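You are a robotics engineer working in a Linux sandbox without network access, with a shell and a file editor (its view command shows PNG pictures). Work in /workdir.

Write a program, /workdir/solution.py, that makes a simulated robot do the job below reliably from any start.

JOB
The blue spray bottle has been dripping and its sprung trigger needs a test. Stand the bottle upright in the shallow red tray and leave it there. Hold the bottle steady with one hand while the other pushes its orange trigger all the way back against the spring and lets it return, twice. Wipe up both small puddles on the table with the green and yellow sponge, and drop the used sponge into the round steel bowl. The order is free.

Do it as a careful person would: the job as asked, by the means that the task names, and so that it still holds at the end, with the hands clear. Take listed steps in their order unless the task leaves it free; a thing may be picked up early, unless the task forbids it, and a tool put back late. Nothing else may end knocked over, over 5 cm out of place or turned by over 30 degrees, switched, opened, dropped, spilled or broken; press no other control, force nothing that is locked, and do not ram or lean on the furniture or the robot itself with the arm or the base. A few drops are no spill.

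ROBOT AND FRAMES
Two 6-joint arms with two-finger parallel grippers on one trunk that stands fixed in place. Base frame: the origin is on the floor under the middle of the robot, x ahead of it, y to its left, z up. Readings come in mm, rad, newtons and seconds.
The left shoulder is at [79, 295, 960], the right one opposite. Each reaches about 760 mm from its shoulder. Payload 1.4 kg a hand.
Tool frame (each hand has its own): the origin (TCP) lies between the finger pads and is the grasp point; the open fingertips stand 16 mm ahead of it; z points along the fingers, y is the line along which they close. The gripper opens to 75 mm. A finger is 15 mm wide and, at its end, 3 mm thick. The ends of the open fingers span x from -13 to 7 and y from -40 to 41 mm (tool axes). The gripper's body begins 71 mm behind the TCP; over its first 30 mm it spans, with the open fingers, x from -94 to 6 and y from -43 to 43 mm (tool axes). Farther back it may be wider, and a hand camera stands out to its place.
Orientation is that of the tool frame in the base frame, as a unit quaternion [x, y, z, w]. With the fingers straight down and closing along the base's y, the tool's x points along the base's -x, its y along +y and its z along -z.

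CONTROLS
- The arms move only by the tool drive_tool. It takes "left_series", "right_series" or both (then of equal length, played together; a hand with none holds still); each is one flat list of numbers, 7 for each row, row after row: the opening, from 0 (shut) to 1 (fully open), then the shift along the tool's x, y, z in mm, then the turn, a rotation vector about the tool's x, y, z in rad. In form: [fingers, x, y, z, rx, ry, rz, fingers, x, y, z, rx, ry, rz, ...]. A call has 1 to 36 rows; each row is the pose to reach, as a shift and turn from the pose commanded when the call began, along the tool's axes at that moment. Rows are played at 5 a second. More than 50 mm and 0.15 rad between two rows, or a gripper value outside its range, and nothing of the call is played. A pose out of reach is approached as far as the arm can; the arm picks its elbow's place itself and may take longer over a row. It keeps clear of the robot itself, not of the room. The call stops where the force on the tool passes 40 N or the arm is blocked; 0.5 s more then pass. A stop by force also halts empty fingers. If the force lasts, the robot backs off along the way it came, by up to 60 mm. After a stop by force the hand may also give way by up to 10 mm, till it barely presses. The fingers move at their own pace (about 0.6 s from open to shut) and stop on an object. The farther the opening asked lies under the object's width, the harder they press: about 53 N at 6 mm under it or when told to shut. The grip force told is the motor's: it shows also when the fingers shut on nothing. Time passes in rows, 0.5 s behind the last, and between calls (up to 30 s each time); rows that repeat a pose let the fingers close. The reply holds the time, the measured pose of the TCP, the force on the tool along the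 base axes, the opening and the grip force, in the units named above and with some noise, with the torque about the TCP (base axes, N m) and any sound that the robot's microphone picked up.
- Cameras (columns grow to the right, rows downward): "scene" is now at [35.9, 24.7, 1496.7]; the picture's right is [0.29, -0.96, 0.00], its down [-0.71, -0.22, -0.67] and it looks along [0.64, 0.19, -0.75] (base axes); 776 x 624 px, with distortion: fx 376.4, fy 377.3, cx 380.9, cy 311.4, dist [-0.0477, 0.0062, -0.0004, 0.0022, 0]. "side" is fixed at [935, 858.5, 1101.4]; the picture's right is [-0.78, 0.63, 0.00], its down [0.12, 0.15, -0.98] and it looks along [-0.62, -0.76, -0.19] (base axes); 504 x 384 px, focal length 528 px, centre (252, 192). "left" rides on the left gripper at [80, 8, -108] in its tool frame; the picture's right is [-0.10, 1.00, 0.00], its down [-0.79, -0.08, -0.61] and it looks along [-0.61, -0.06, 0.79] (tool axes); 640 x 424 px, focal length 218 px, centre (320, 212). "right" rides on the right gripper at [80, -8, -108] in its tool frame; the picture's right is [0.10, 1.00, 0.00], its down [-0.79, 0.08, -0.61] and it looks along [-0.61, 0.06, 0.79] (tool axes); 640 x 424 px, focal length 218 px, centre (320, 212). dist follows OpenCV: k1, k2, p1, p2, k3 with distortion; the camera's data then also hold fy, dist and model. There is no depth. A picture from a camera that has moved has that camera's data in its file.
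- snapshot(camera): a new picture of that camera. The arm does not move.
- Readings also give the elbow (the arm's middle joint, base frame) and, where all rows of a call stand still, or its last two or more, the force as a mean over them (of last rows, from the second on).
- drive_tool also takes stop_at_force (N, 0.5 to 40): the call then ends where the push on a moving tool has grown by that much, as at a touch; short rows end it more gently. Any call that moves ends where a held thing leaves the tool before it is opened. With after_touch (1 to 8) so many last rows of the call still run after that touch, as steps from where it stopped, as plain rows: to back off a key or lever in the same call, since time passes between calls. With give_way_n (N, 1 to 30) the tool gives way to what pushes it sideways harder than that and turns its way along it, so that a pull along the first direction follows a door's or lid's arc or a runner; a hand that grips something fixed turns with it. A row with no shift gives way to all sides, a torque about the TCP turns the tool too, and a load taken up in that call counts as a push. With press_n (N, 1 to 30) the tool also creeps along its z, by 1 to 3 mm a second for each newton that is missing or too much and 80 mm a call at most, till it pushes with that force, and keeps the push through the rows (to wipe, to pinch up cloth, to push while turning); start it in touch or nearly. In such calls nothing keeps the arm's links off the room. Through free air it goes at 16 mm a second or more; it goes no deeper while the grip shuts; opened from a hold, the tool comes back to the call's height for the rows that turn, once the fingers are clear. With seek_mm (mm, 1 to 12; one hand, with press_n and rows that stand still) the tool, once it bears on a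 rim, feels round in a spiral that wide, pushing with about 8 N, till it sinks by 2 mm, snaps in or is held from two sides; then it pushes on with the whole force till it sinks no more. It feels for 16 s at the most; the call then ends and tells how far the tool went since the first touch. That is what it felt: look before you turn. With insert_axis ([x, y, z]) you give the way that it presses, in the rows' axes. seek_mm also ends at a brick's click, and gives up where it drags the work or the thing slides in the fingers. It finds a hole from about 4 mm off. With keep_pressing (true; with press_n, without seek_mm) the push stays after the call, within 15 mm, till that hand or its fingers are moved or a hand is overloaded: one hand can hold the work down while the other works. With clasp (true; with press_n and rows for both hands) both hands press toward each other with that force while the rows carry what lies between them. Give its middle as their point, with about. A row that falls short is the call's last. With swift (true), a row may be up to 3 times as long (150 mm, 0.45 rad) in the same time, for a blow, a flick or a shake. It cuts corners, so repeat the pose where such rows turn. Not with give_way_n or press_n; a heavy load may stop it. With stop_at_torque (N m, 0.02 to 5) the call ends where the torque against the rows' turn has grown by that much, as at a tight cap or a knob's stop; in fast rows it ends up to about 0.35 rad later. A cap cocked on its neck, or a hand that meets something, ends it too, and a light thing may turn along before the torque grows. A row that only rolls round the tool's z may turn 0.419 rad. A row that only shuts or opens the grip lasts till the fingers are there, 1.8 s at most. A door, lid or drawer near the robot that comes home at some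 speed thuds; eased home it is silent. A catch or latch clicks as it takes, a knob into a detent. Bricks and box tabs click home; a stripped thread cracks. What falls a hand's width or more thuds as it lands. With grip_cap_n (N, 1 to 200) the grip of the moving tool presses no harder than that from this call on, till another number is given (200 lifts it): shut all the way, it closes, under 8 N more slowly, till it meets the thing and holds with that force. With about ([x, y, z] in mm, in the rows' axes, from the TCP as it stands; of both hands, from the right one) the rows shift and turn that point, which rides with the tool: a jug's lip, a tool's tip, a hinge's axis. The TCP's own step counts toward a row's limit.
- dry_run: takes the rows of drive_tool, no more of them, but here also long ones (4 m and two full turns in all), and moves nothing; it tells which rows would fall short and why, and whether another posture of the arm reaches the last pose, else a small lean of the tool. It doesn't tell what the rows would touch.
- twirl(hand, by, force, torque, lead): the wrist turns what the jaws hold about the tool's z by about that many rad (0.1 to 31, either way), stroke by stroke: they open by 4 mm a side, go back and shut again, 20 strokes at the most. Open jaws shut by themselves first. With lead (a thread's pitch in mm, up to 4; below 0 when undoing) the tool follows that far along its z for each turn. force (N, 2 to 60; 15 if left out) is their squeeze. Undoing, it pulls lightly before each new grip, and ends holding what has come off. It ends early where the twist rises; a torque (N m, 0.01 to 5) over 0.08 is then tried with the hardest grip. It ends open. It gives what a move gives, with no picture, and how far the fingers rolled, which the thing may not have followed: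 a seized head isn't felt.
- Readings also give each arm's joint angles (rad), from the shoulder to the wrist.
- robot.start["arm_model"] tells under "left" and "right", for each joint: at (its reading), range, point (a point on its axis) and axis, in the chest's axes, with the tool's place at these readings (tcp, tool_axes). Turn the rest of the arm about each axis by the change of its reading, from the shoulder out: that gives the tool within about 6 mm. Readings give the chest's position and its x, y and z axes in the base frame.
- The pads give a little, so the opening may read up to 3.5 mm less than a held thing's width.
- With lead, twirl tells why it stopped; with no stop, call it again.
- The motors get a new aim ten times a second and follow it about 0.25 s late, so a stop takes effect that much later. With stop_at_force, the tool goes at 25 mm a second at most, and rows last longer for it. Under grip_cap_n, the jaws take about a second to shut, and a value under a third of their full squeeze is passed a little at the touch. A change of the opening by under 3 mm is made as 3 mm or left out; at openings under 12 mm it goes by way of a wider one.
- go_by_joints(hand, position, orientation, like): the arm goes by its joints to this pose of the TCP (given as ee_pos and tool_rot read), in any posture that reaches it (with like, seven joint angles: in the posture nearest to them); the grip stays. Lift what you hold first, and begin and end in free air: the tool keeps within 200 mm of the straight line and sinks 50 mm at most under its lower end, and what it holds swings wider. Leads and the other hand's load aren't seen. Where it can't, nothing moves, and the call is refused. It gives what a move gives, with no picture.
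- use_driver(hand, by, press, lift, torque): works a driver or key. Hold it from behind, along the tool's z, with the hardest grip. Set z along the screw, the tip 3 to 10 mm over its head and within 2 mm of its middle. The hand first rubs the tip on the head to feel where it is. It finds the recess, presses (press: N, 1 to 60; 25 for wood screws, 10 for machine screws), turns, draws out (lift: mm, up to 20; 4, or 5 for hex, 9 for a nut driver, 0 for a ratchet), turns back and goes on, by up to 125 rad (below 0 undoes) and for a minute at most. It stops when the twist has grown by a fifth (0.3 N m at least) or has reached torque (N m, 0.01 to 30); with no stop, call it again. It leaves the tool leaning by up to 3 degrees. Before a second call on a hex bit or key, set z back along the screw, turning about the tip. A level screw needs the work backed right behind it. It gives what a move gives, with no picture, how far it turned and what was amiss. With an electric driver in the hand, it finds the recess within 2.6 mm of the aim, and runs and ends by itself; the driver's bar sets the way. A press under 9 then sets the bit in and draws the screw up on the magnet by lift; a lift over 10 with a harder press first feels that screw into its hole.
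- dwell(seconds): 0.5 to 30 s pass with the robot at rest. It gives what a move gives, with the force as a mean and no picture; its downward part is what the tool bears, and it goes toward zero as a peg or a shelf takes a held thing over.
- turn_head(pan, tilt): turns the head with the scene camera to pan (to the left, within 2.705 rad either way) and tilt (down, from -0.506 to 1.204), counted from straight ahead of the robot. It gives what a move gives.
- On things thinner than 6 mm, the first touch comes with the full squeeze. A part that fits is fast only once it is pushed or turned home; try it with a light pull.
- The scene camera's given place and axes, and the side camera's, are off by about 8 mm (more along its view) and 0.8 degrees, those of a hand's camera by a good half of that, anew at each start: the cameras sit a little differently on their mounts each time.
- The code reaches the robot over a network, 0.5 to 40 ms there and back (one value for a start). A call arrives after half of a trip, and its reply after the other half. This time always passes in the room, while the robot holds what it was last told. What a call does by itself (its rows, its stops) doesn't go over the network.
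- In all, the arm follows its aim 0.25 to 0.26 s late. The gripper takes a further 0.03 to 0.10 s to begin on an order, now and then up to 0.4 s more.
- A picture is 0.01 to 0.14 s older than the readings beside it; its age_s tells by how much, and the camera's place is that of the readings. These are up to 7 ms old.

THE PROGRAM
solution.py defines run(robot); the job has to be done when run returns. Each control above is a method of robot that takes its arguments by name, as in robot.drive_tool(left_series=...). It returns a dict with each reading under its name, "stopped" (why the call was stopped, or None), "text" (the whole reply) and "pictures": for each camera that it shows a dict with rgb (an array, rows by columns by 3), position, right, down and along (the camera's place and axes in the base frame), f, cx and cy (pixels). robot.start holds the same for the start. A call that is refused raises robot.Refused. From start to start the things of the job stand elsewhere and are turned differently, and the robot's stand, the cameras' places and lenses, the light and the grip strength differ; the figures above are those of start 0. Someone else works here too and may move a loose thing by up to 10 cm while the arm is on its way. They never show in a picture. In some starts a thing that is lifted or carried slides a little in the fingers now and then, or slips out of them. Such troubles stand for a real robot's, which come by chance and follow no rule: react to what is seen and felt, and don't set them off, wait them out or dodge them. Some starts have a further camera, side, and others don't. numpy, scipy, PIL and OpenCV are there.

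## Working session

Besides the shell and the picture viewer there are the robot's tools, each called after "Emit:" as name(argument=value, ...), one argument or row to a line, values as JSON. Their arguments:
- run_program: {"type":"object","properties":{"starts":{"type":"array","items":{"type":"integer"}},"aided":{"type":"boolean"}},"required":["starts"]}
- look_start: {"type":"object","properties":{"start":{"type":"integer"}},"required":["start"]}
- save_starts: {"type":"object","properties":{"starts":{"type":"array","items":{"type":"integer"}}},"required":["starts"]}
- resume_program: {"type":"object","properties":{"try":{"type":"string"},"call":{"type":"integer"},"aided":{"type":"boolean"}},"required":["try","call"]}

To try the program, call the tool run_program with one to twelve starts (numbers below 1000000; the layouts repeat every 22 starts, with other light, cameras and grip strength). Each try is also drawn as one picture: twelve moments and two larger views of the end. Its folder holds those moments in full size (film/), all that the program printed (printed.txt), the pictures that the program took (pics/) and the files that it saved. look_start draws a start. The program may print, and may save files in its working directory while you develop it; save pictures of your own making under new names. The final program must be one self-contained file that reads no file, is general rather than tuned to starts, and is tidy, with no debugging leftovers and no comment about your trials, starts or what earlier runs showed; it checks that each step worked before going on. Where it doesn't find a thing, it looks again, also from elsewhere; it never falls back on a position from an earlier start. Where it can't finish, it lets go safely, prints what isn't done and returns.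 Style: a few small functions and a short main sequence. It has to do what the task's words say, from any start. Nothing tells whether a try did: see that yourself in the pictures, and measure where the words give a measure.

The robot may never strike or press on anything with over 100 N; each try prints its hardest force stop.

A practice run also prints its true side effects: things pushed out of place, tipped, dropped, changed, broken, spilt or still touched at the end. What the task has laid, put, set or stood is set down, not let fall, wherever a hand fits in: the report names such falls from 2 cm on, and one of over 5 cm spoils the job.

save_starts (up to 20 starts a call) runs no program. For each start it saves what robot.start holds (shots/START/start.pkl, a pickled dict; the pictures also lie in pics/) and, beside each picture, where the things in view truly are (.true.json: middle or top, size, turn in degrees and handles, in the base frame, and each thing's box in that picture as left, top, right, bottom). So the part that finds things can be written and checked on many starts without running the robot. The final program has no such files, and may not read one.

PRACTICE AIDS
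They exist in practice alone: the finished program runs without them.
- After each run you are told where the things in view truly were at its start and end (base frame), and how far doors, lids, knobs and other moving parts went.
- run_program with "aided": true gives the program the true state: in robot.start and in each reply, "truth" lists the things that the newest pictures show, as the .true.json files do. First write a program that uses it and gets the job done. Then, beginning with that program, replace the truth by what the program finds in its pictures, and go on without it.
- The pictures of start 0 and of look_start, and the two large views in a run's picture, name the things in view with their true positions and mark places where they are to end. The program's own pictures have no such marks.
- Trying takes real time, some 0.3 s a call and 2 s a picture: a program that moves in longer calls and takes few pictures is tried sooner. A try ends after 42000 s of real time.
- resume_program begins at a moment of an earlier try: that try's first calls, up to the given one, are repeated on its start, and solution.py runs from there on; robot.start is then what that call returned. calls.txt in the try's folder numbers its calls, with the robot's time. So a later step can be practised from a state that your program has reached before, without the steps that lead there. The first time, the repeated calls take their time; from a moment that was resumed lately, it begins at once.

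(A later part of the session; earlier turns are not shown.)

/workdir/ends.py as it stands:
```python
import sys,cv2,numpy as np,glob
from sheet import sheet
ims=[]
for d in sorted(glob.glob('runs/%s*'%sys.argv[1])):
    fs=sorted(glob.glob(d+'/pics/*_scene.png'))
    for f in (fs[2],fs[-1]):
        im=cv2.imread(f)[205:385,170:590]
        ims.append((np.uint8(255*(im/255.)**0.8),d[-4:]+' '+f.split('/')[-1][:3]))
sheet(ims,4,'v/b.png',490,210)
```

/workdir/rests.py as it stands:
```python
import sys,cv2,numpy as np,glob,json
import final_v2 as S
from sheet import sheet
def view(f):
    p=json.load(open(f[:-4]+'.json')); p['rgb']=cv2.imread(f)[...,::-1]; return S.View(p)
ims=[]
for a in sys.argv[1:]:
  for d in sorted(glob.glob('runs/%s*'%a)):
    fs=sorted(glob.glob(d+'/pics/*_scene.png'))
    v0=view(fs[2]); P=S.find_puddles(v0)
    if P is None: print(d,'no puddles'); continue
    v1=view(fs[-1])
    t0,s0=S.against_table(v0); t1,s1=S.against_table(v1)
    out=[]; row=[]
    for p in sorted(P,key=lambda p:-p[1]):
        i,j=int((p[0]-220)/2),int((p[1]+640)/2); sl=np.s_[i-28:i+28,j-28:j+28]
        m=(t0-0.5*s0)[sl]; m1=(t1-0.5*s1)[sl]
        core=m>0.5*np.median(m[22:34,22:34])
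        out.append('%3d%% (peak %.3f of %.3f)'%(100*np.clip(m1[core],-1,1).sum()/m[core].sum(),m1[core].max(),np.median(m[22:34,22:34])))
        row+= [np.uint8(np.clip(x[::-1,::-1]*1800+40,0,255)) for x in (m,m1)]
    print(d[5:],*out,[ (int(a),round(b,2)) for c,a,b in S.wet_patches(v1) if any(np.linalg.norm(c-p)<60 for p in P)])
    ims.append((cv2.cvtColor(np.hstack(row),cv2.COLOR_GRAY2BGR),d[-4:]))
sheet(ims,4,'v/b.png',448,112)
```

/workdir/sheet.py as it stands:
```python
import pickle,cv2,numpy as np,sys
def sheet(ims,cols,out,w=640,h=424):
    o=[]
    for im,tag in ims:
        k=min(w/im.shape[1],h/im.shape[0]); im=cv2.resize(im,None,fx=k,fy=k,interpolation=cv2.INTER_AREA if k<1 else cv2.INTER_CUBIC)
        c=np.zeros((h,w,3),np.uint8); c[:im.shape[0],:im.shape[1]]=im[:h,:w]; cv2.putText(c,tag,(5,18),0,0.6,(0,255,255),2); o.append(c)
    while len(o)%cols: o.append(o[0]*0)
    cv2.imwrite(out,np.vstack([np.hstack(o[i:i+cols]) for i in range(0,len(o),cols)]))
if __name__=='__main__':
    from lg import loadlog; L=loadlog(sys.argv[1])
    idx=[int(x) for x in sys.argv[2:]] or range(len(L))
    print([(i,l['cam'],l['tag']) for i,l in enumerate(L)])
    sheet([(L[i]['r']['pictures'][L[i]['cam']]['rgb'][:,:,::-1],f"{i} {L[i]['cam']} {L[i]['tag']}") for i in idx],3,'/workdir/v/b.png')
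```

```bash
cd /workdir && python3 rests.py 043_ && python3 ends.py 043_
```

```text
043_start3036  -1% (peak 0.009 of 0.119)  -2% (peak 0.010 of 0.109) []
043_start3037   0% (peak 0.006 of 0.115)   0% (peak 0.005 of 0.108) []
043_start3038   1% (peak 0.008 of 0.124)  -1% (peak 0.003 of 0.119) []
043_start3039   0% (peak 0.008 of 0.117)   0% (peak 0.006 of 0.107) []
043_start3040   0% (peak 0.007 of 0.104)  -1% (peak 0.005 of 0.098) []
043_start3041   0% (peak 0.004 of 0.116)   0% (peak 0.005 of 0.109) []
043_start3042   0% (peak 0.010 of 0.119)   0% (peak 0.004 of 0.112) []
043_start3043  -1% (peak 0.013 of 0.122)  -1% (peak 0.006 of 0.118) []
043_start3044   0% (peak 0.008 of 0.124)   0% (peak 0.005 of 0.115) []
043_start3045   0% (peak 0.018 of 0.121)   0% (peak 0.005 of 0.122) []
043_start3046   0% (peak 0.009 of 0.119)   1% (peak 0.008 of 0.125) []
```

View /workdir/v/b.png

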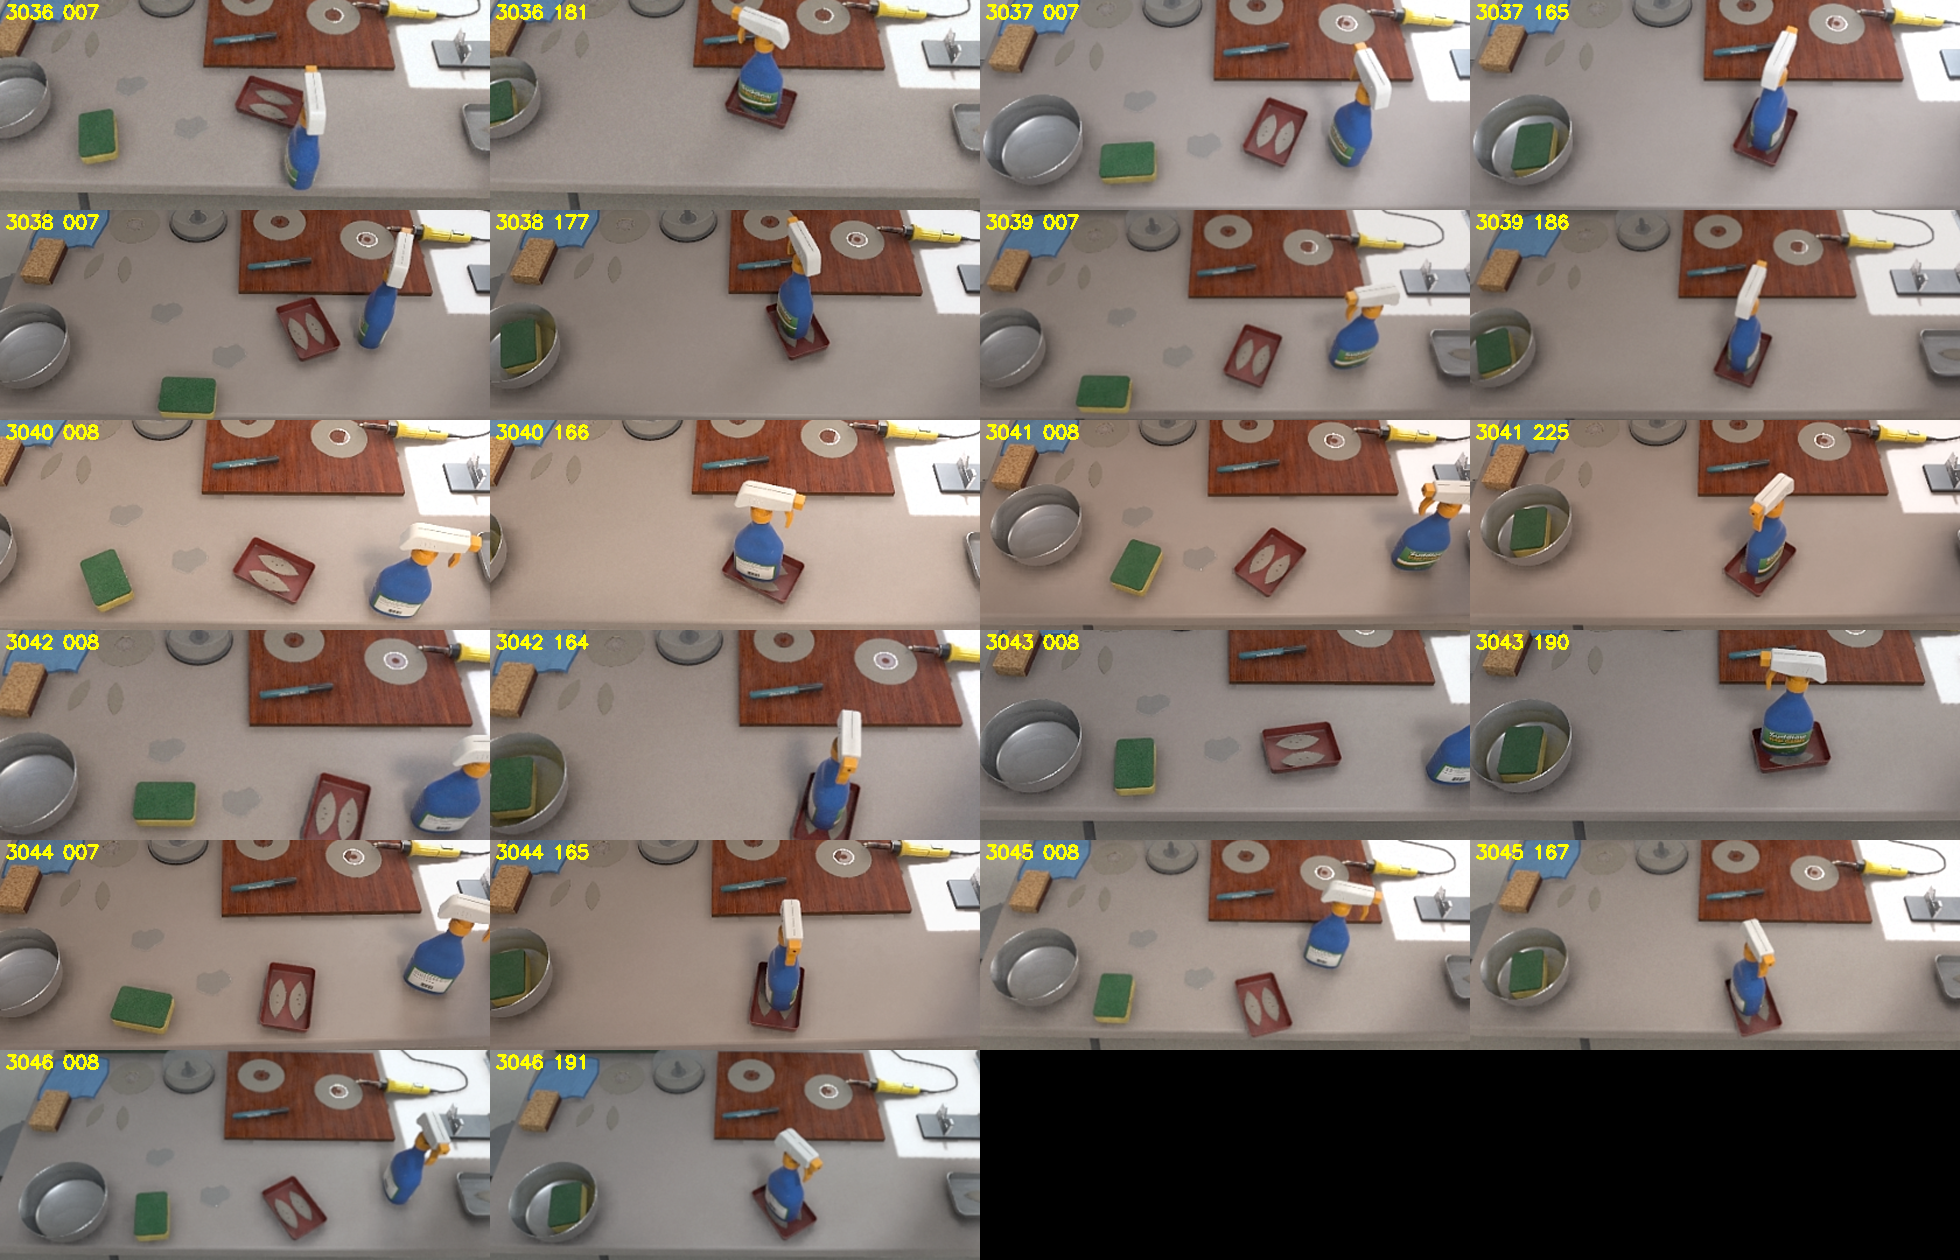

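```bash
cd /workdir && ls runs/043_start3046/pics | grep png | tr '\n' ' '
```

```text
000_left.png 000_right.png 000_scene.png 000_side.png 002_scene.png 005_left.png 006_right.png 008_scene.png 010_left.png 016_scene.png 018_left.png 022_left.png 078_scene.png 082_scene.png 088_scene.png 089_scene.png 091_right.png 098_right.png 107_left.png 111_left.png 119_left.png 129_left.png 135_left.png 141_left.png 153_right.png 160_right.png 161_right.png 163_right.png 165_right.png 167_right.png 170_right.png 172_right.png 173_scene.png 176_scene.png 186_scene.png 191_scene.png 
```

Emit:
run_program(
  starts=[3047,3048,3049,3050,3051,3052,3053,3054,3055,3056,3057],
)

```text
start 3047: the program ran to its end; ended at 205 s after 185 calls; force stops 0; side effects: none; picture: runs/044_start3047/film.png
truly, at the start (base frame, mm): spray bottle middle [434.0, -348.0, 872.0], turned -13.0 degrees; red scrap tray middle [391.0, -81.0, 771.0], turned 85.0 degrees; glass cleaner bottle trigger middle [404.0, -341.0, 940.0], turned to -0.0 degrees (shut 0.0, open 20.0); sponge middle [445.0, 199.0, 776.0]; rinse bowl middle [459.0, 372.0, 791.0], turned -92.0 degrees; steel dish middle [450.0, -550.0, 771.0], turned -90.0 degrees; pierced flasher leaf middle [451.0, -550.0, 765.0], turned -88.0 degrees; spoilt leaf middle [372.0, -80.0, 765.0], turned -82.0 degrees; spoilt leaf middle [408.0, -83.0, 765.0], turned 93.0 degrees
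truly, at the end (base frame, mm): spray bottle middle [393.0, -86.0, 877.0], turned 81.0 degrees; red scrap tray middle [391.0, -81.0, 771.0], turned 85.0 degrees; glass cleaner bottle trigger middle [388.0, -117.0, 945.0], turned to -0.0 degrees (shut 0.0, open 20.0); sponge middle [460.0, 373.0, 780.0]; rinse bowl middle [459.0, 372.0, 791.0], turned -92.0 degrees; steel dish middle [450.0, -550.0, 771.0], turned -90.0 degrees; pierced flasher leaf middle [451.0, -550.0, 765.0], turned -88.0 degrees
truly, parts that move: glass cleaner bottle trigger turns from 0 (shut) to 20 (open) degrees: -0 at the start, -0 to 20 on the way, -0 at the end

start 3048: the program ran to its end; ended at 193 s after 169 calls; force stops 0; side effects: none; picture: runs/044_start3048/film.png
truly, at the start (base frame, mm): spray bottle middle [470.0, -283.0, 872.0], turned 97.0 degrees; red scrap tray middle [529.0, -93.0, 771.0], turned 76.0 degrees; glass cleaner bottle trigger middle [474.0, -313.0, 940.0], turned to -0.0 degrees (shut 0.0, open 20.0); sponge middle [373.0, 183.0, 776.0]; rinse bowl middle [469.0, 407.0, 791.0], turned 91.0 degrees; steel dish middle [450.0, -550.0, 771.0], turned -90.0 degrees; pierced flasher leaf middle [451.0, -550.0, 765.0], turned -88.0 degrees; spoilt leaf middle [511.0, -89.0, 765.0], turned -91.0 degrees; spoilt leaf middle [546.0, -97.0, 765.0], turned 84.0 degrees
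truly, at the end (base frame, mm): spray bottle middle [546.0, -79.0, 877.0], turned -104.0 degrees; red scrap tray middle [530.0, -92.0, 771.0], turned 76.0 degrees; glass cleaner bottle trigger middle [553.0, -49.0, 945.0], turned to -0.0 degrees (shut 0.0, open 20.0); sponge middle [477.0, 407.0, 782.0]; rinse bowl middle [469.0, 407.0, 791.0], turned 91.0 degrees; steel dish middle [450.0, -550.0, 771.0], turned -90.0 degrees; pierced flasher leaf middle [451.0, -550.0, 765.0], turned -88.0 degrees
truly, parts that move: glass cleaner bottle trigger turns from 0 (shut) to 20 (open) degrees: -0 at the start, -0 to 20 on the way, -0 at the end; left tackle box latch turns from 0 (shut) to 80 (open) degrees: -0 at the start, -0 to -0 on the way, -0 at the end

start 3049: the program ran to its end; ended at 222 s after 202 calls; force stops 0; side effects: none; picture: runs/044_start3049/film.png
truly, at the start (base frame, mm): spray bottle middle [452.0, -385.0, 872.0], turned -31.0 degrees; red scrap tray middle [497.0, -189.0, 771.0], turned -58.0 degrees; glass cleaner bottle trigger middle [425.0, -369.0, 940.0], turned to -0.0 degrees (shut 0.0, open 20.0); sponge middle [373.0, 118.0, 776.0]; rinse bowl middle [427.0, 381.0, 791.0], turned 8.0 degrees; steel dish middle [450.0, -600.0, 771.0], turned -90.0 degrees; pierced flasher leaf middle [451.0, -600.0, 765.0], turned -88.0 degrees; spoilt leaf middle [482.0, -198.0, 765.0], turned -50.0 degrees
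truly, at the end (base frame, mm): spray bottle middle [488.0, -183.0, 877.0], turned -47.0 degrees; red scrap tray middle [497.0, -189.0, 771.0], turned -58.0 degrees; glass cleaner bottle trigger middle [467.0, -160.0, 945.0], turned to -0.0 degrees (shut 0.0, open 20.0); sponge middle [429.0, 379.0, 780.0]; rinse bowl middle [427.0, 381.0, 791.0], turned 8.0 degrees; steel dish middle [450.0, -600.0, 771.0], turned -90.0 degrees; pierced flasher leaf middle [451.0, -600.0, 765.0], turned -88.0 degrees; spoilt leaf middle [483.0, -198.0, 764.0], turned -50.0 degrees
truly, parts that move: glass cleaner bottle trigger turns from 0 (shut) to 20 (open) degrees: -0 at the start, -0 to 20 on the way, -0 at the end

start 3050: the program ran to its end; ended at 179 s after 154 calls; force stops 0; side effects: none; picture: runs/044_start3050/film.png
truly, at the start (base frame, mm): spray bottle middle [469.0, -279.0, 872.0], turned 2.0 degrees; red scrap tray middle [572.0, -72.0, 771.0], turned -94.0 degrees; glass cleaner bottle trigger middle [439.0, -280.0, 940.0], turned to -0.0 degrees (shut 0.0, open 20.0); sponge middle [420.0, 203.0, 776.0]; rinse bowl middle [460.0, 445.0, 791.0], turned 8.0 degrees; steel dish middle [500.0, -550.0, 771.0], turned -90.0 degrees; pierced flasher leaf middle [501.0, -550.0, 765.0], turned -88.0 degrees; spoilt leaf middle [555.0, -71.0, 765.0], turned -86.0 degrees
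truly, at the end (base frame, mm): spray bottle middle [582.0, -77.0, 877.0], turned 75.0 degrees; red scrap tray middle [573.0, -71.0, 771.0], turned -94.0 degrees; glass cleaner bottle trigger middle [575.0, -107.0, 945.0], turned to -0.0 degrees (shut 0.0, open 20.0); sponge middle [464.0, 442.0, 781.0]; rinse bowl middle [460.0, 445.0, 791.0], turned 8.0 degrees; steel dish middle [500.0, -550.0, 771.0], turned -90.0 degrees; pierced flasher leaf middle [501.0, -550.0, 765.0], turned -88.0 degrees
truly, parts that move: glass cleaner bottle trigger turns from 0 (shut) to 20 (open) degrees: -0 at the start, -0 to 20 on the way, -0 at the end

start 3051: the program ran to its end; ended at 174 s after 145 calls; force stops 0; side effects: none; picture: runs/044_start3051/film.png
truly, at the start (base frame, mm): spray bottle middle [403.0, -262.0, 872.0], turned 37.0 degrees; red scrap tray middle [438.0, -123.0, 771.0], turned 48.0 degrees; glass cleaner bottle trigger middle [379.0, -280.0, 940.0], turned to -0.0 degrees (shut 0.0, open 20.0); sponge middle [428.0, 154.0, 776.0]; rinse bowl middle [489.0, 387.0, 791.0], turned 76.0 degrees; steel dish middle [450.0, -550.0, 771.0], turned -90.0 degrees; pierced flasher leaf middle [451.0, -550.0, 765.0], turned -88.0 degrees; spoilt leaf middle [424.0, -111.0, 765.0], turned -119.0 degrees; spoilt leaf middle [451.0, -135.0, 765.0], turned 56.0 degrees
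truly, at the end (base frame, mm): spray bottle middle [433.0, -127.0, 877.0], turned 48.0 degrees; red scrap tray middle [438.0, -123.0, 771.0], turned 48.0 degrees; glass cleaner bottle trigger middle [413.0, -150.0, 945.0], turned to -0.0 degrees (shut 0.0, open 20.0); sponge middle [490.0, 382.0, 780.0]; rinse bowl middle [489.0, 387.0, 791.0], turned 76.0 degrees; steel dish middle [450.0, -550.0, 771.0], turned -90.0 degrees; pierced flasher leaf middle [451.0, -550.0, 765.0], turned -88.0 degrees
truly, parts that move: glass cleaner bottle trigger turns from 0 (shut) to 20 (open) degrees: -0 at the start, -0 to 20 on the way, -0 at the end; left tackle box latch turns from 0 (shut) to 80 (open) degrees: -0 at the start, -0 to -0 on the way, -0 at the end

start 3052: the program ran to its end; ended at 232 s after 202 calls; force stops 0; side effects: none; picture: runs/044_start3052/film.png
truly, at the start (base frame, mm): spray bottle middle [473.0, -350.0, 872.0], turned 24.0 degrees; red scrap tray middle [415.0, -42.0, 771.0], turned -105.0 degrees; glass cleaner bottle trigger middle [445.0, -363.0, 940.0], turned to -0.0 degrees (shut 0.0, open 20.0); sponge middle [415.0, 197.0, 776.0]; rinse bowl middle [466.0, 429.0, 791.0], turned -57.0 degrees; steel dish middle [450.0, -500.0, 771.0], turned -90.0 degrees; pierced flasher leaf middle [451.0, -500.0, 765.0], turned -88.0 degrees; spoilt leaf middle [398.0, -38.0, 765.0], turned -97.0 degrees; spoilt leaf middle [433.0, -46.0, 765.0], turned 88.0 degrees; iron stand middle [645.0, -505.0, 787.0], turned -90.0 degrees
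truly, at the end (base frame, mm): spray bottle middle [430.0, -43.0, 877.0], turned 72.0 degrees; red scrap tray middle [417.0, -42.0, 771.0], turned -106.0 degrees; glass cleaner bottle trigger middle [421.0, -72.0, 945.0], turned to -0.0 degrees (shut 0.0, open 20.0); sponge middle [471.0, 437.0, 782.0]; rinse bowl middle [466.0, 429.0, 791.0], turned -57.0 degrees; steel dish middle [450.0, -500.0, 771.0], turned -90.0 degrees; pierced flasher leaf middle [451.0, -500.0, 765.0], turned -88.0 degrees
truly, parts that move: glass cleaner bottle trigger turns from 0 (shut) to 20 (open) degrees: -0 at the start, -0 to 20 on the way, -0 at the end; left tackle box latch turns from 0 (shut) to 80 (open) degrees: -0 at the start, -0 to -0 on the way, -0 at the end
trouble: the bottle's head was missed
trouble: the bottle has slid too far to be carried on

start 3053: the program ran to its end; ended at 183 s after 162 calls; force stops 0; side effects: none; picture: runs/044_start3053/film.png
truly, at the start (base frame, mm): spray bottle middle [537.0, -362.0, 872.0], turned 28.0 degrees; red scrap tray middle [463.0, -90.0, 771.0], turned -139.0 degrees; glass cleaner bottle trigger middle [510.0, -377.0, 940.0], turned to -0.0 degrees (shut 0.0, open 20.0); sponge middle [420.0, 218.0, 776.0]; rinse bowl middle [461.0, 433.0, 791.0], turned -114.0 degrees; steel dish middle [500.0, -550.0, 771.0], turned -90.0 degrees; pierced flasher leaf middle [501.0, -550.0, 765.0], turned -88.0 degrees; spoilt leaf middle [452.0, -77.0, 765.0], turned -131.0 degrees; spoilt leaf middle [475.0, -104.0, 765.0], turned 54.0 degrees
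truly, at the end (base frame, mm): spray bottle middle [471.0, -89.0, 877.0], turned 41.0 degrees; red scrap tray middle [464.0, -89.0, 771.0], turned -139.0 degrees; glass cleaner bottle trigger middle [448.0, -109.0, 945.0], turned to -0.0 degrees (shut 0.0, open 20.0); sponge middle [464.0, 437.0, 781.0]; rinse bowl middle [461.0, 433.0, 791.0], turned -114.0 degrees; steel dish middle [500.0, -550.0, 771.0], turned -90.0 degrees; pierced flasher leaf middle [501.0, -550.0, 765.0], turned -88.0 degrees
truly, parts that move: glass cleaner bottle trigger turns from 0 (shut) to 20 (open) degrees: -0 at the start, -0 to 20 on the way, -0 at the end

start 3054: the program ran to its end; ended at 232 s after 207 calls; force stops 0; side effects: none; picture: runs/044_start3054/film.png
truly, at the start (base frame, mm): spray bottle middle [407.0, -364.0, 872.0], turned -103.0 degrees; red scrap tray middle [460.0, -197.0, 771.0], turned 108.0 degrees; glass cleaner bottle trigger middle [413.0, -334.0, 940.0], turned to -0.0 degrees (shut 0.0, open 20.0); sponge middle [317.0, 162.0, 776.0]; rinse bowl middle [435.0, 378.0, 791.0], turned -118.0 degrees; spoilt leaf middle [442.0, -203.0, 765.0], turned -59.0 degrees; spoilt leaf middle [476.0, -192.0, 765.0], turned 116.0 degrees; marker cap middle [625.0, -96.0, 780.0], turned -169.0 degrees; marker pen middle [616.0, -44.0, 779.0], turned -169.0 degrees
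truly, at the end (base frame, mm): spray bottle middle [470.0, -216.0, 877.0], turned 110.0 degrees; red scrap tray middle [460.0, -197.0, 771.0], turned 108.0 degrees; glass cleaner bottle trigger middle [480.0, -245.0, 945.0], turned to -0.0 degrees (shut 0.0, open 20.0); sponge middle [441.0, 380.0, 781.0]; rinse bowl middle [435.0, 378.0, 791.0], turned -118.0 degrees; steel dish middle [400.0, -550.0, 771.0], turned -90.0 degrees; pierced flasher leaf middle [401.0, -550.0, 765.0], turned -88.0 degrees; spoilt leaf middle [442.0, -203.0, 764.0], turned -59.0 degrees; spoilt leaf middle [476.0, -192.0, 764.0], turned 116.0 degrees
truly, parts that move: glass cleaner bottle trigger turns from 0 (shut) to 20 (open) degrees: -0 at the start, -0 to 20 on the way, -0 at the end; right tackle box latch turns from 0 (shut) to 80 (open) degrees: -0 at the start, -0 to -0 on the way, -0 at the end; left tackle box latch turns from 0 (shut) to 80 (open) degrees: -0 at the start, -0 to -0 on the way, -0 at the end

start 3055: the program ran to its end; ended at 183 s after 154 calls; force stops 0; side effects: none; picture: runs/044_start3055/film.png
truly, at the start (base frame, mm): spray bottle middle [464.0, -419.0, 872.0], turned 60.0 degrees; red scrap tray middle [547.0, -185.0, 771.0], turned -149.0 degrees; glass cleaner bottle trigger middle [448.0, -446.0, 940.0], turned to -0.0 degrees (shut 0.0, open 20.0); sponge middle [473.0, 81.0, 776.0]; rinse bowl middle [521.0, 329.0, 791.0], turned 88.0 degrees; steel dish middle [550.0, -650.0, 771.0], turned -90.0 degrees; pierced flasher leaf middle [551.0, -650.0, 765.0], turned -88.0 degrees
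truly, at the end (base frame, mm): spray bottle middle [558.0, -183.0, 877.0], turned 31.0 degrees; red scrap tray middle [549.0, -184.0, 771.0], turned -149.0 degrees; glass cleaner bottle trigger middle [531.0, -198.0, 945.0], turned to -0.0 degrees (shut 0.0, open 20.0); sponge middle [527.0, 340.0, 783.0]; rinse bowl middle [521.0, 329.0, 791.0], turned 88.0 degrees
truly, parts that move: glass cleaner bottle trigger turns from 0 (shut) to 20 (open) degrees: -0 at the start, -0 to 20 on the way, -0 at the end

start 3056: the program ran to its end; ended at 169 s after 143 calls; force stops 0; side effects: none; picture: runs/044_start3056/film.png
truly, at the start (base frame, mm): spray bottle middle [513.0, -359.0, 872.0], turned 0.0 degrees; red scrap tray middle [488.0, -134.0, 771.0], turned -160.0 degrees; glass cleaner bottle trigger middle [483.0, -359.0, 940.0], turned to -0.0 degrees (shut 0.0, open 20.0); sponge middle [444.0, 143.0, 776.0]; rinse bowl middle [423.0, 363.0, 791.0], turned -28.0 degrees; steel dish middle [450.0, -600.0, 771.0], turned -90.0 degrees; pierced flasher leaf middle [451.0, -600.0, 765.0], turned -88.0 degrees; spoilt leaf middle [482.0, -118.0, 765.0], turned -152.0 degrees; spoilt leaf middle [495.0, -152.0, 765.0], turned 33.0 degrees; rough flasher leaf middle [665.0, 234.0, 761.0], turned -70.0 degrees
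truly, at the end (base frame, mm): spray bottle middle [497.0, -131.0, 877.0], turned 19.0 degrees; red scrap tray middle [489.0, -133.0, 771.0], turned -161.0 degrees; glass cleaner bottle trigger middle [468.0, -141.0, 945.0], turned to -0.0 degrees (shut 0.0, open 20.0); sponge middle [424.0, 366.0, 780.0]; rinse bowl middle [423.0, 363.0, 791.0], turned -28.0 degrees; steel dish middle [450.0, -600.0, 771.0], turned -90.0 degrees; pierced flasher leaf middle [451.0, -600.0, 765.0], turned -88.0 degrees
truly, parts that move: glass cleaner bottle trigger turns from 0 (shut) to 20 (open) degrees: -0 at the start, -0 to 20 on the way, -0 at the end

start 3057: the program ran to its end; ended at 177 s after 152 calls; force stops 0; side effects: none; picture: runs/044_start3057/film.png
truly, at the start (base frame, mm): spray bottle middle [482.0, -333.0, 872.0], turned -86.0 degrees; red scrap tray middle [506.0, -119.0, 771.0], turned 14.0 degrees; glass cleaner bottle trigger middle [480.0, -302.0, 940.0], turned to -0.0 degrees (shut 0.0, open 20.0); sponge middle [375.0, 177.0, 776.0]; rinse bowl middle [477.0, 359.0, 791.0], turned 106.0 degrees; steel dish middle [450.0, -550.0, 771.0], turned -90.0 degrees; pierced flasher leaf middle [451.0, -550.0, 765.0], turned -88.0 degrees; spoilt leaf middle [501.0, -101.0, 765.0], turned -152.0 degrees; spoilt leaf middle [510.0, -136.0, 765.0], turned 22.0 degrees
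truly, at the end (base frame, mm): spray bottle middle [516.0, -116.0, 877.0], turned 16.0 degrees; red scrap tray middle [507.0, -119.0, 771.0], turned 14.0 degrees; glass cleaner bottle trigger middle [487.0, -124.0, 945.0], turned to -0.0 degrees (shut 0.0, open 20.0); sponge middle [481.0, 346.0, 782.0]; rinse bowl middle [477.0, 359.0, 791.0], turned 106.0 degrees; steel dish middle [450.0, -550.0, 771.0], turned -90.0 degrees; pierced flasher leaf middle [451.0, -550.0, 765.0], turned -88.0 degrees
truly, parts that move: glass cleaner bottle trigger turns from 0 (shut) to 20 (open) degrees: -0 at the start, -0 to 20 on the way, -0 at the end
```

```bash
cd /workdir; python3 rests.py 044_ && python3 ends.py 044_; ls runs/044_start3052/pics | grep png | tr '\n' ' '
```

```text
044_start3047   0% (peak 0.006 of 0.108)   1% (peak 0.072 of 0.101) []
044_start3048   0% (peak 0.005 of 0.105)  -4% (peak 0.005 of 0.100) []
044_start3049   1% (peak 0.008 of 0.124)   0% (peak 0.005 of 0.123) []
044_start3050   0% (peak 0.009 of 0.123)   8% (peak 0.148 of 0.122) []
044_start3051   0% (peak 0.005 of 0.102)   0% (peak 0.006 of 0.100) []
044_start3052   0% (peak 0.007 of 0.124)   0% (peak 0.006 of 0.116) []
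044_start3053   0% (peak 0.007 of 0.126)   0% (peak 0.005 of 0.122) []
044_start3054   0% (peak 0.006 of 0.120)  -1% (peak 0.005 of 0.123) []
044_start3055  -2% (peak 0.014 of 0.116)  -1% (peak 0.010 of 0.116) []
044_start3056   0% (peak 0.013 of 0.119)   0% (peak 0.008 of 0.118) []
044_start3057   0% (peak 0.013 of 0.120)   0% (peak 0.007 of 0.115) []
000_left.png 000_right.png 000_scene.png 000_side.png 002_scene.png 005_left.png 006_right.png 007_scene.png 009_left.png 015_left.png 068_scene.png 072_scene.png 078_scene.png 079_scene.png 082_right.png 085_right.png 098_scene.png 100_right.png 106_right.png 114_right.png 120_right.png 132_scene.png 134_right.png 137_right.png 146_right.png 154_right.png 155_right.png 157_right.png 159_right.png 162_right.png 164_right.png 166_right.png 168_right.png 169_scene.png 171_scene.png 172_scene.png 173_scene.png 174_scene.png 177_scene.png 186_scene.png 188_left.png 192_left.png 197_left.png 207_left.png 210_left.png 214_left.png 229_scene.png 
```

View /workdir/v/b.png

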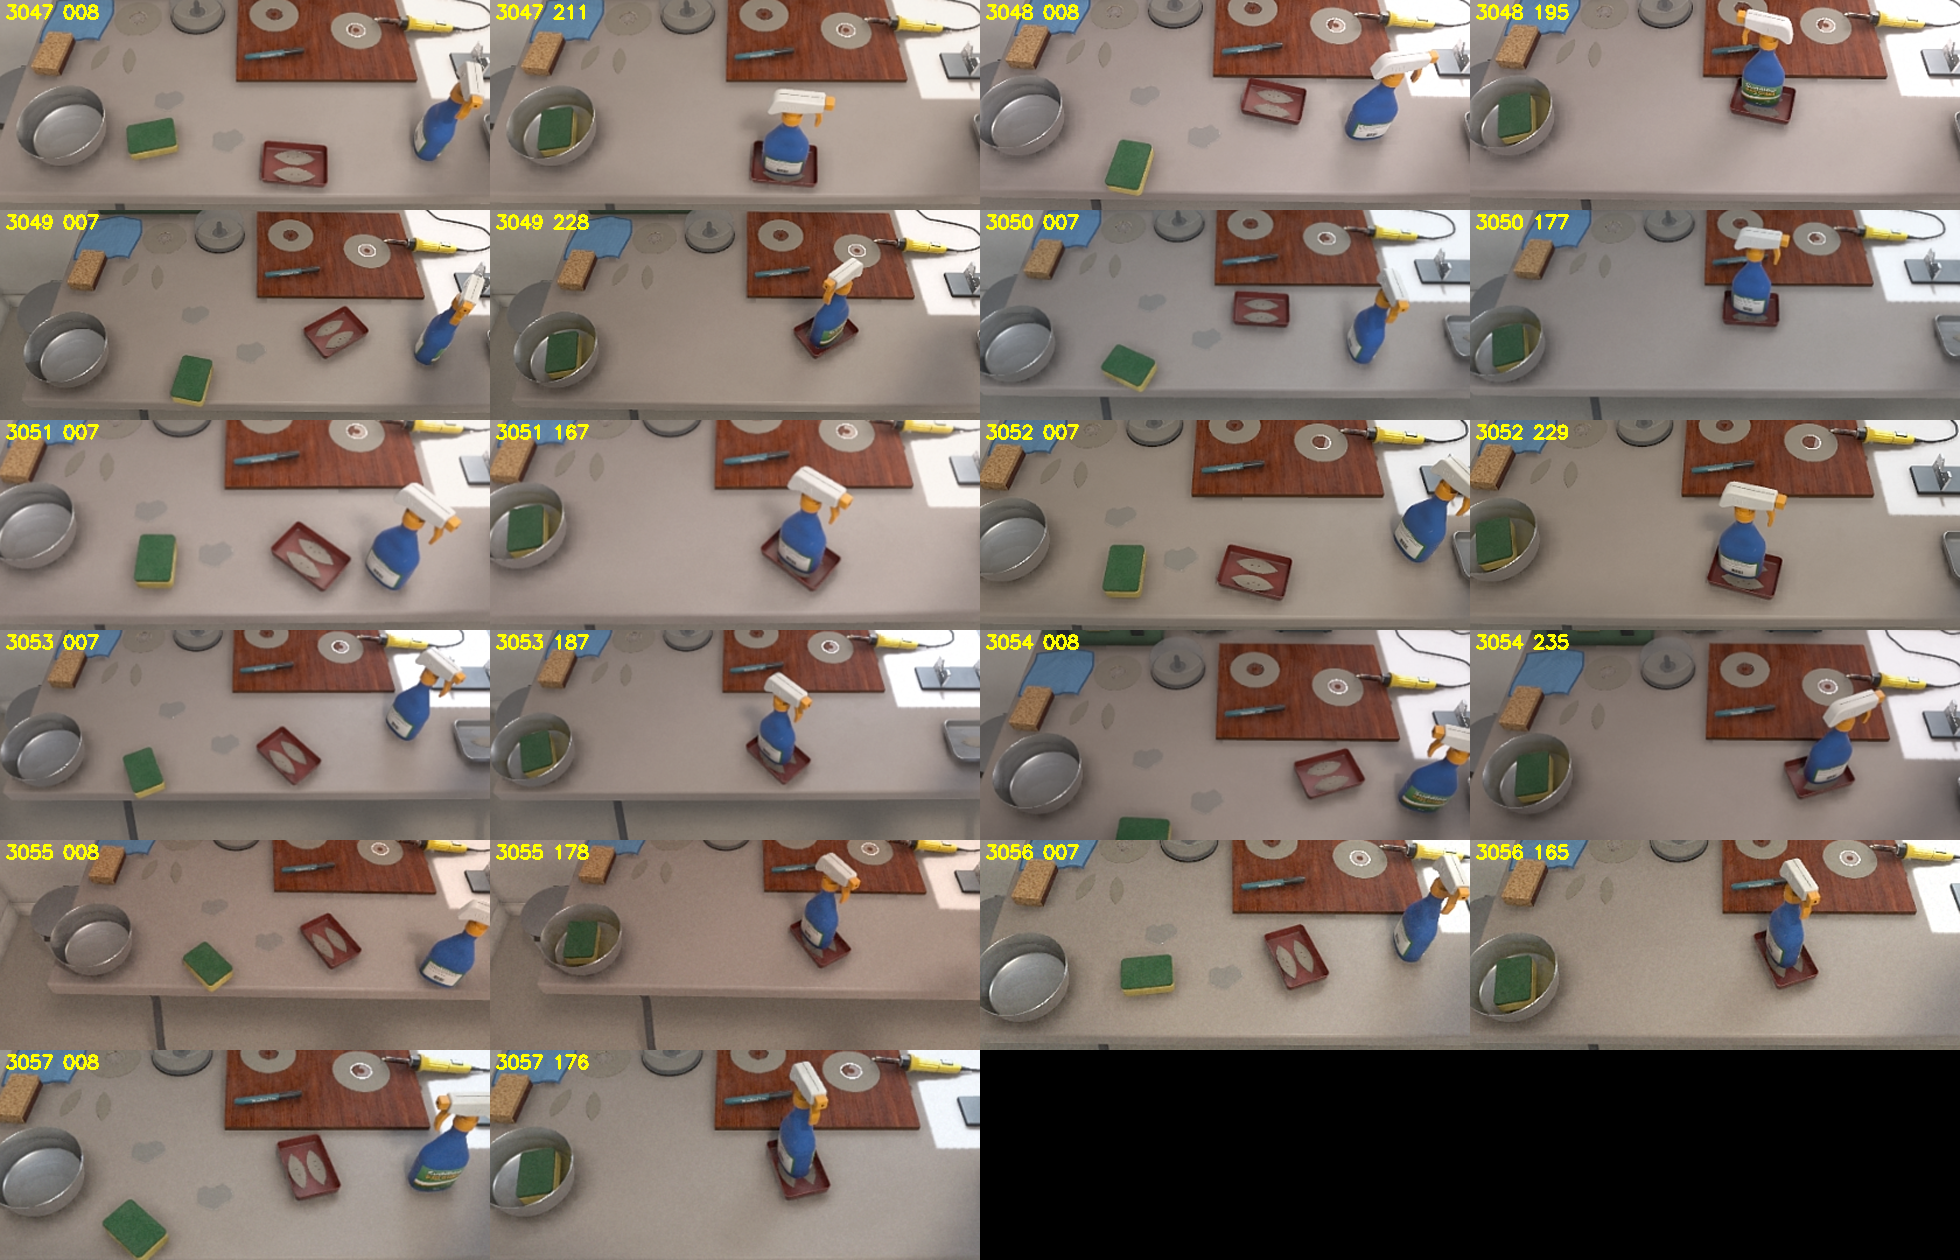

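```bash
cd /workdir && sed -i 's/core=m>0.5\*np.median(m\[22:34,22:34\])/core=(m>0.5*np.median(m[22:34,22:34]))\&(np.hypot(*(np.mgrid[:56,:56]-28))<20)/' rests.py && python3 rests.py 044_start3050 044_start3047 && cp v/b.png v/c.png && python3 - <<'E'
import cv2,numpy as np,glob
from sheet import sheet
ims=[]
for r,n in [('043_start3046',8),('043_start3046',10),('043_start3046',16),('044_start3052',79),('044_start3052',85),('044_start3052',98),('044_start3052',114),('044_start3052',120),('044_start3052',132)]:
    f=glob.glob('runs/%s/pics/%03d_*.png'%(r,n))[0]; im=cv2.imread(f)
    if 'scene' in f: im=im[150:440,180:616]
    ims.append((np.uint8(255*(im/255.)**0.7),r[-4:]+' '+f.split('/')[-1]))
sheet(ims,3,'v/b.png',530,352)
E
```

```text
044_start3050   0% (peak 0.009 of 0.123)  -2% (peak 0.008 of 0.122) []
044_start3047   0% (peak 0.006 of 0.108)   0% (peak 0.004 of 0.101) []
```

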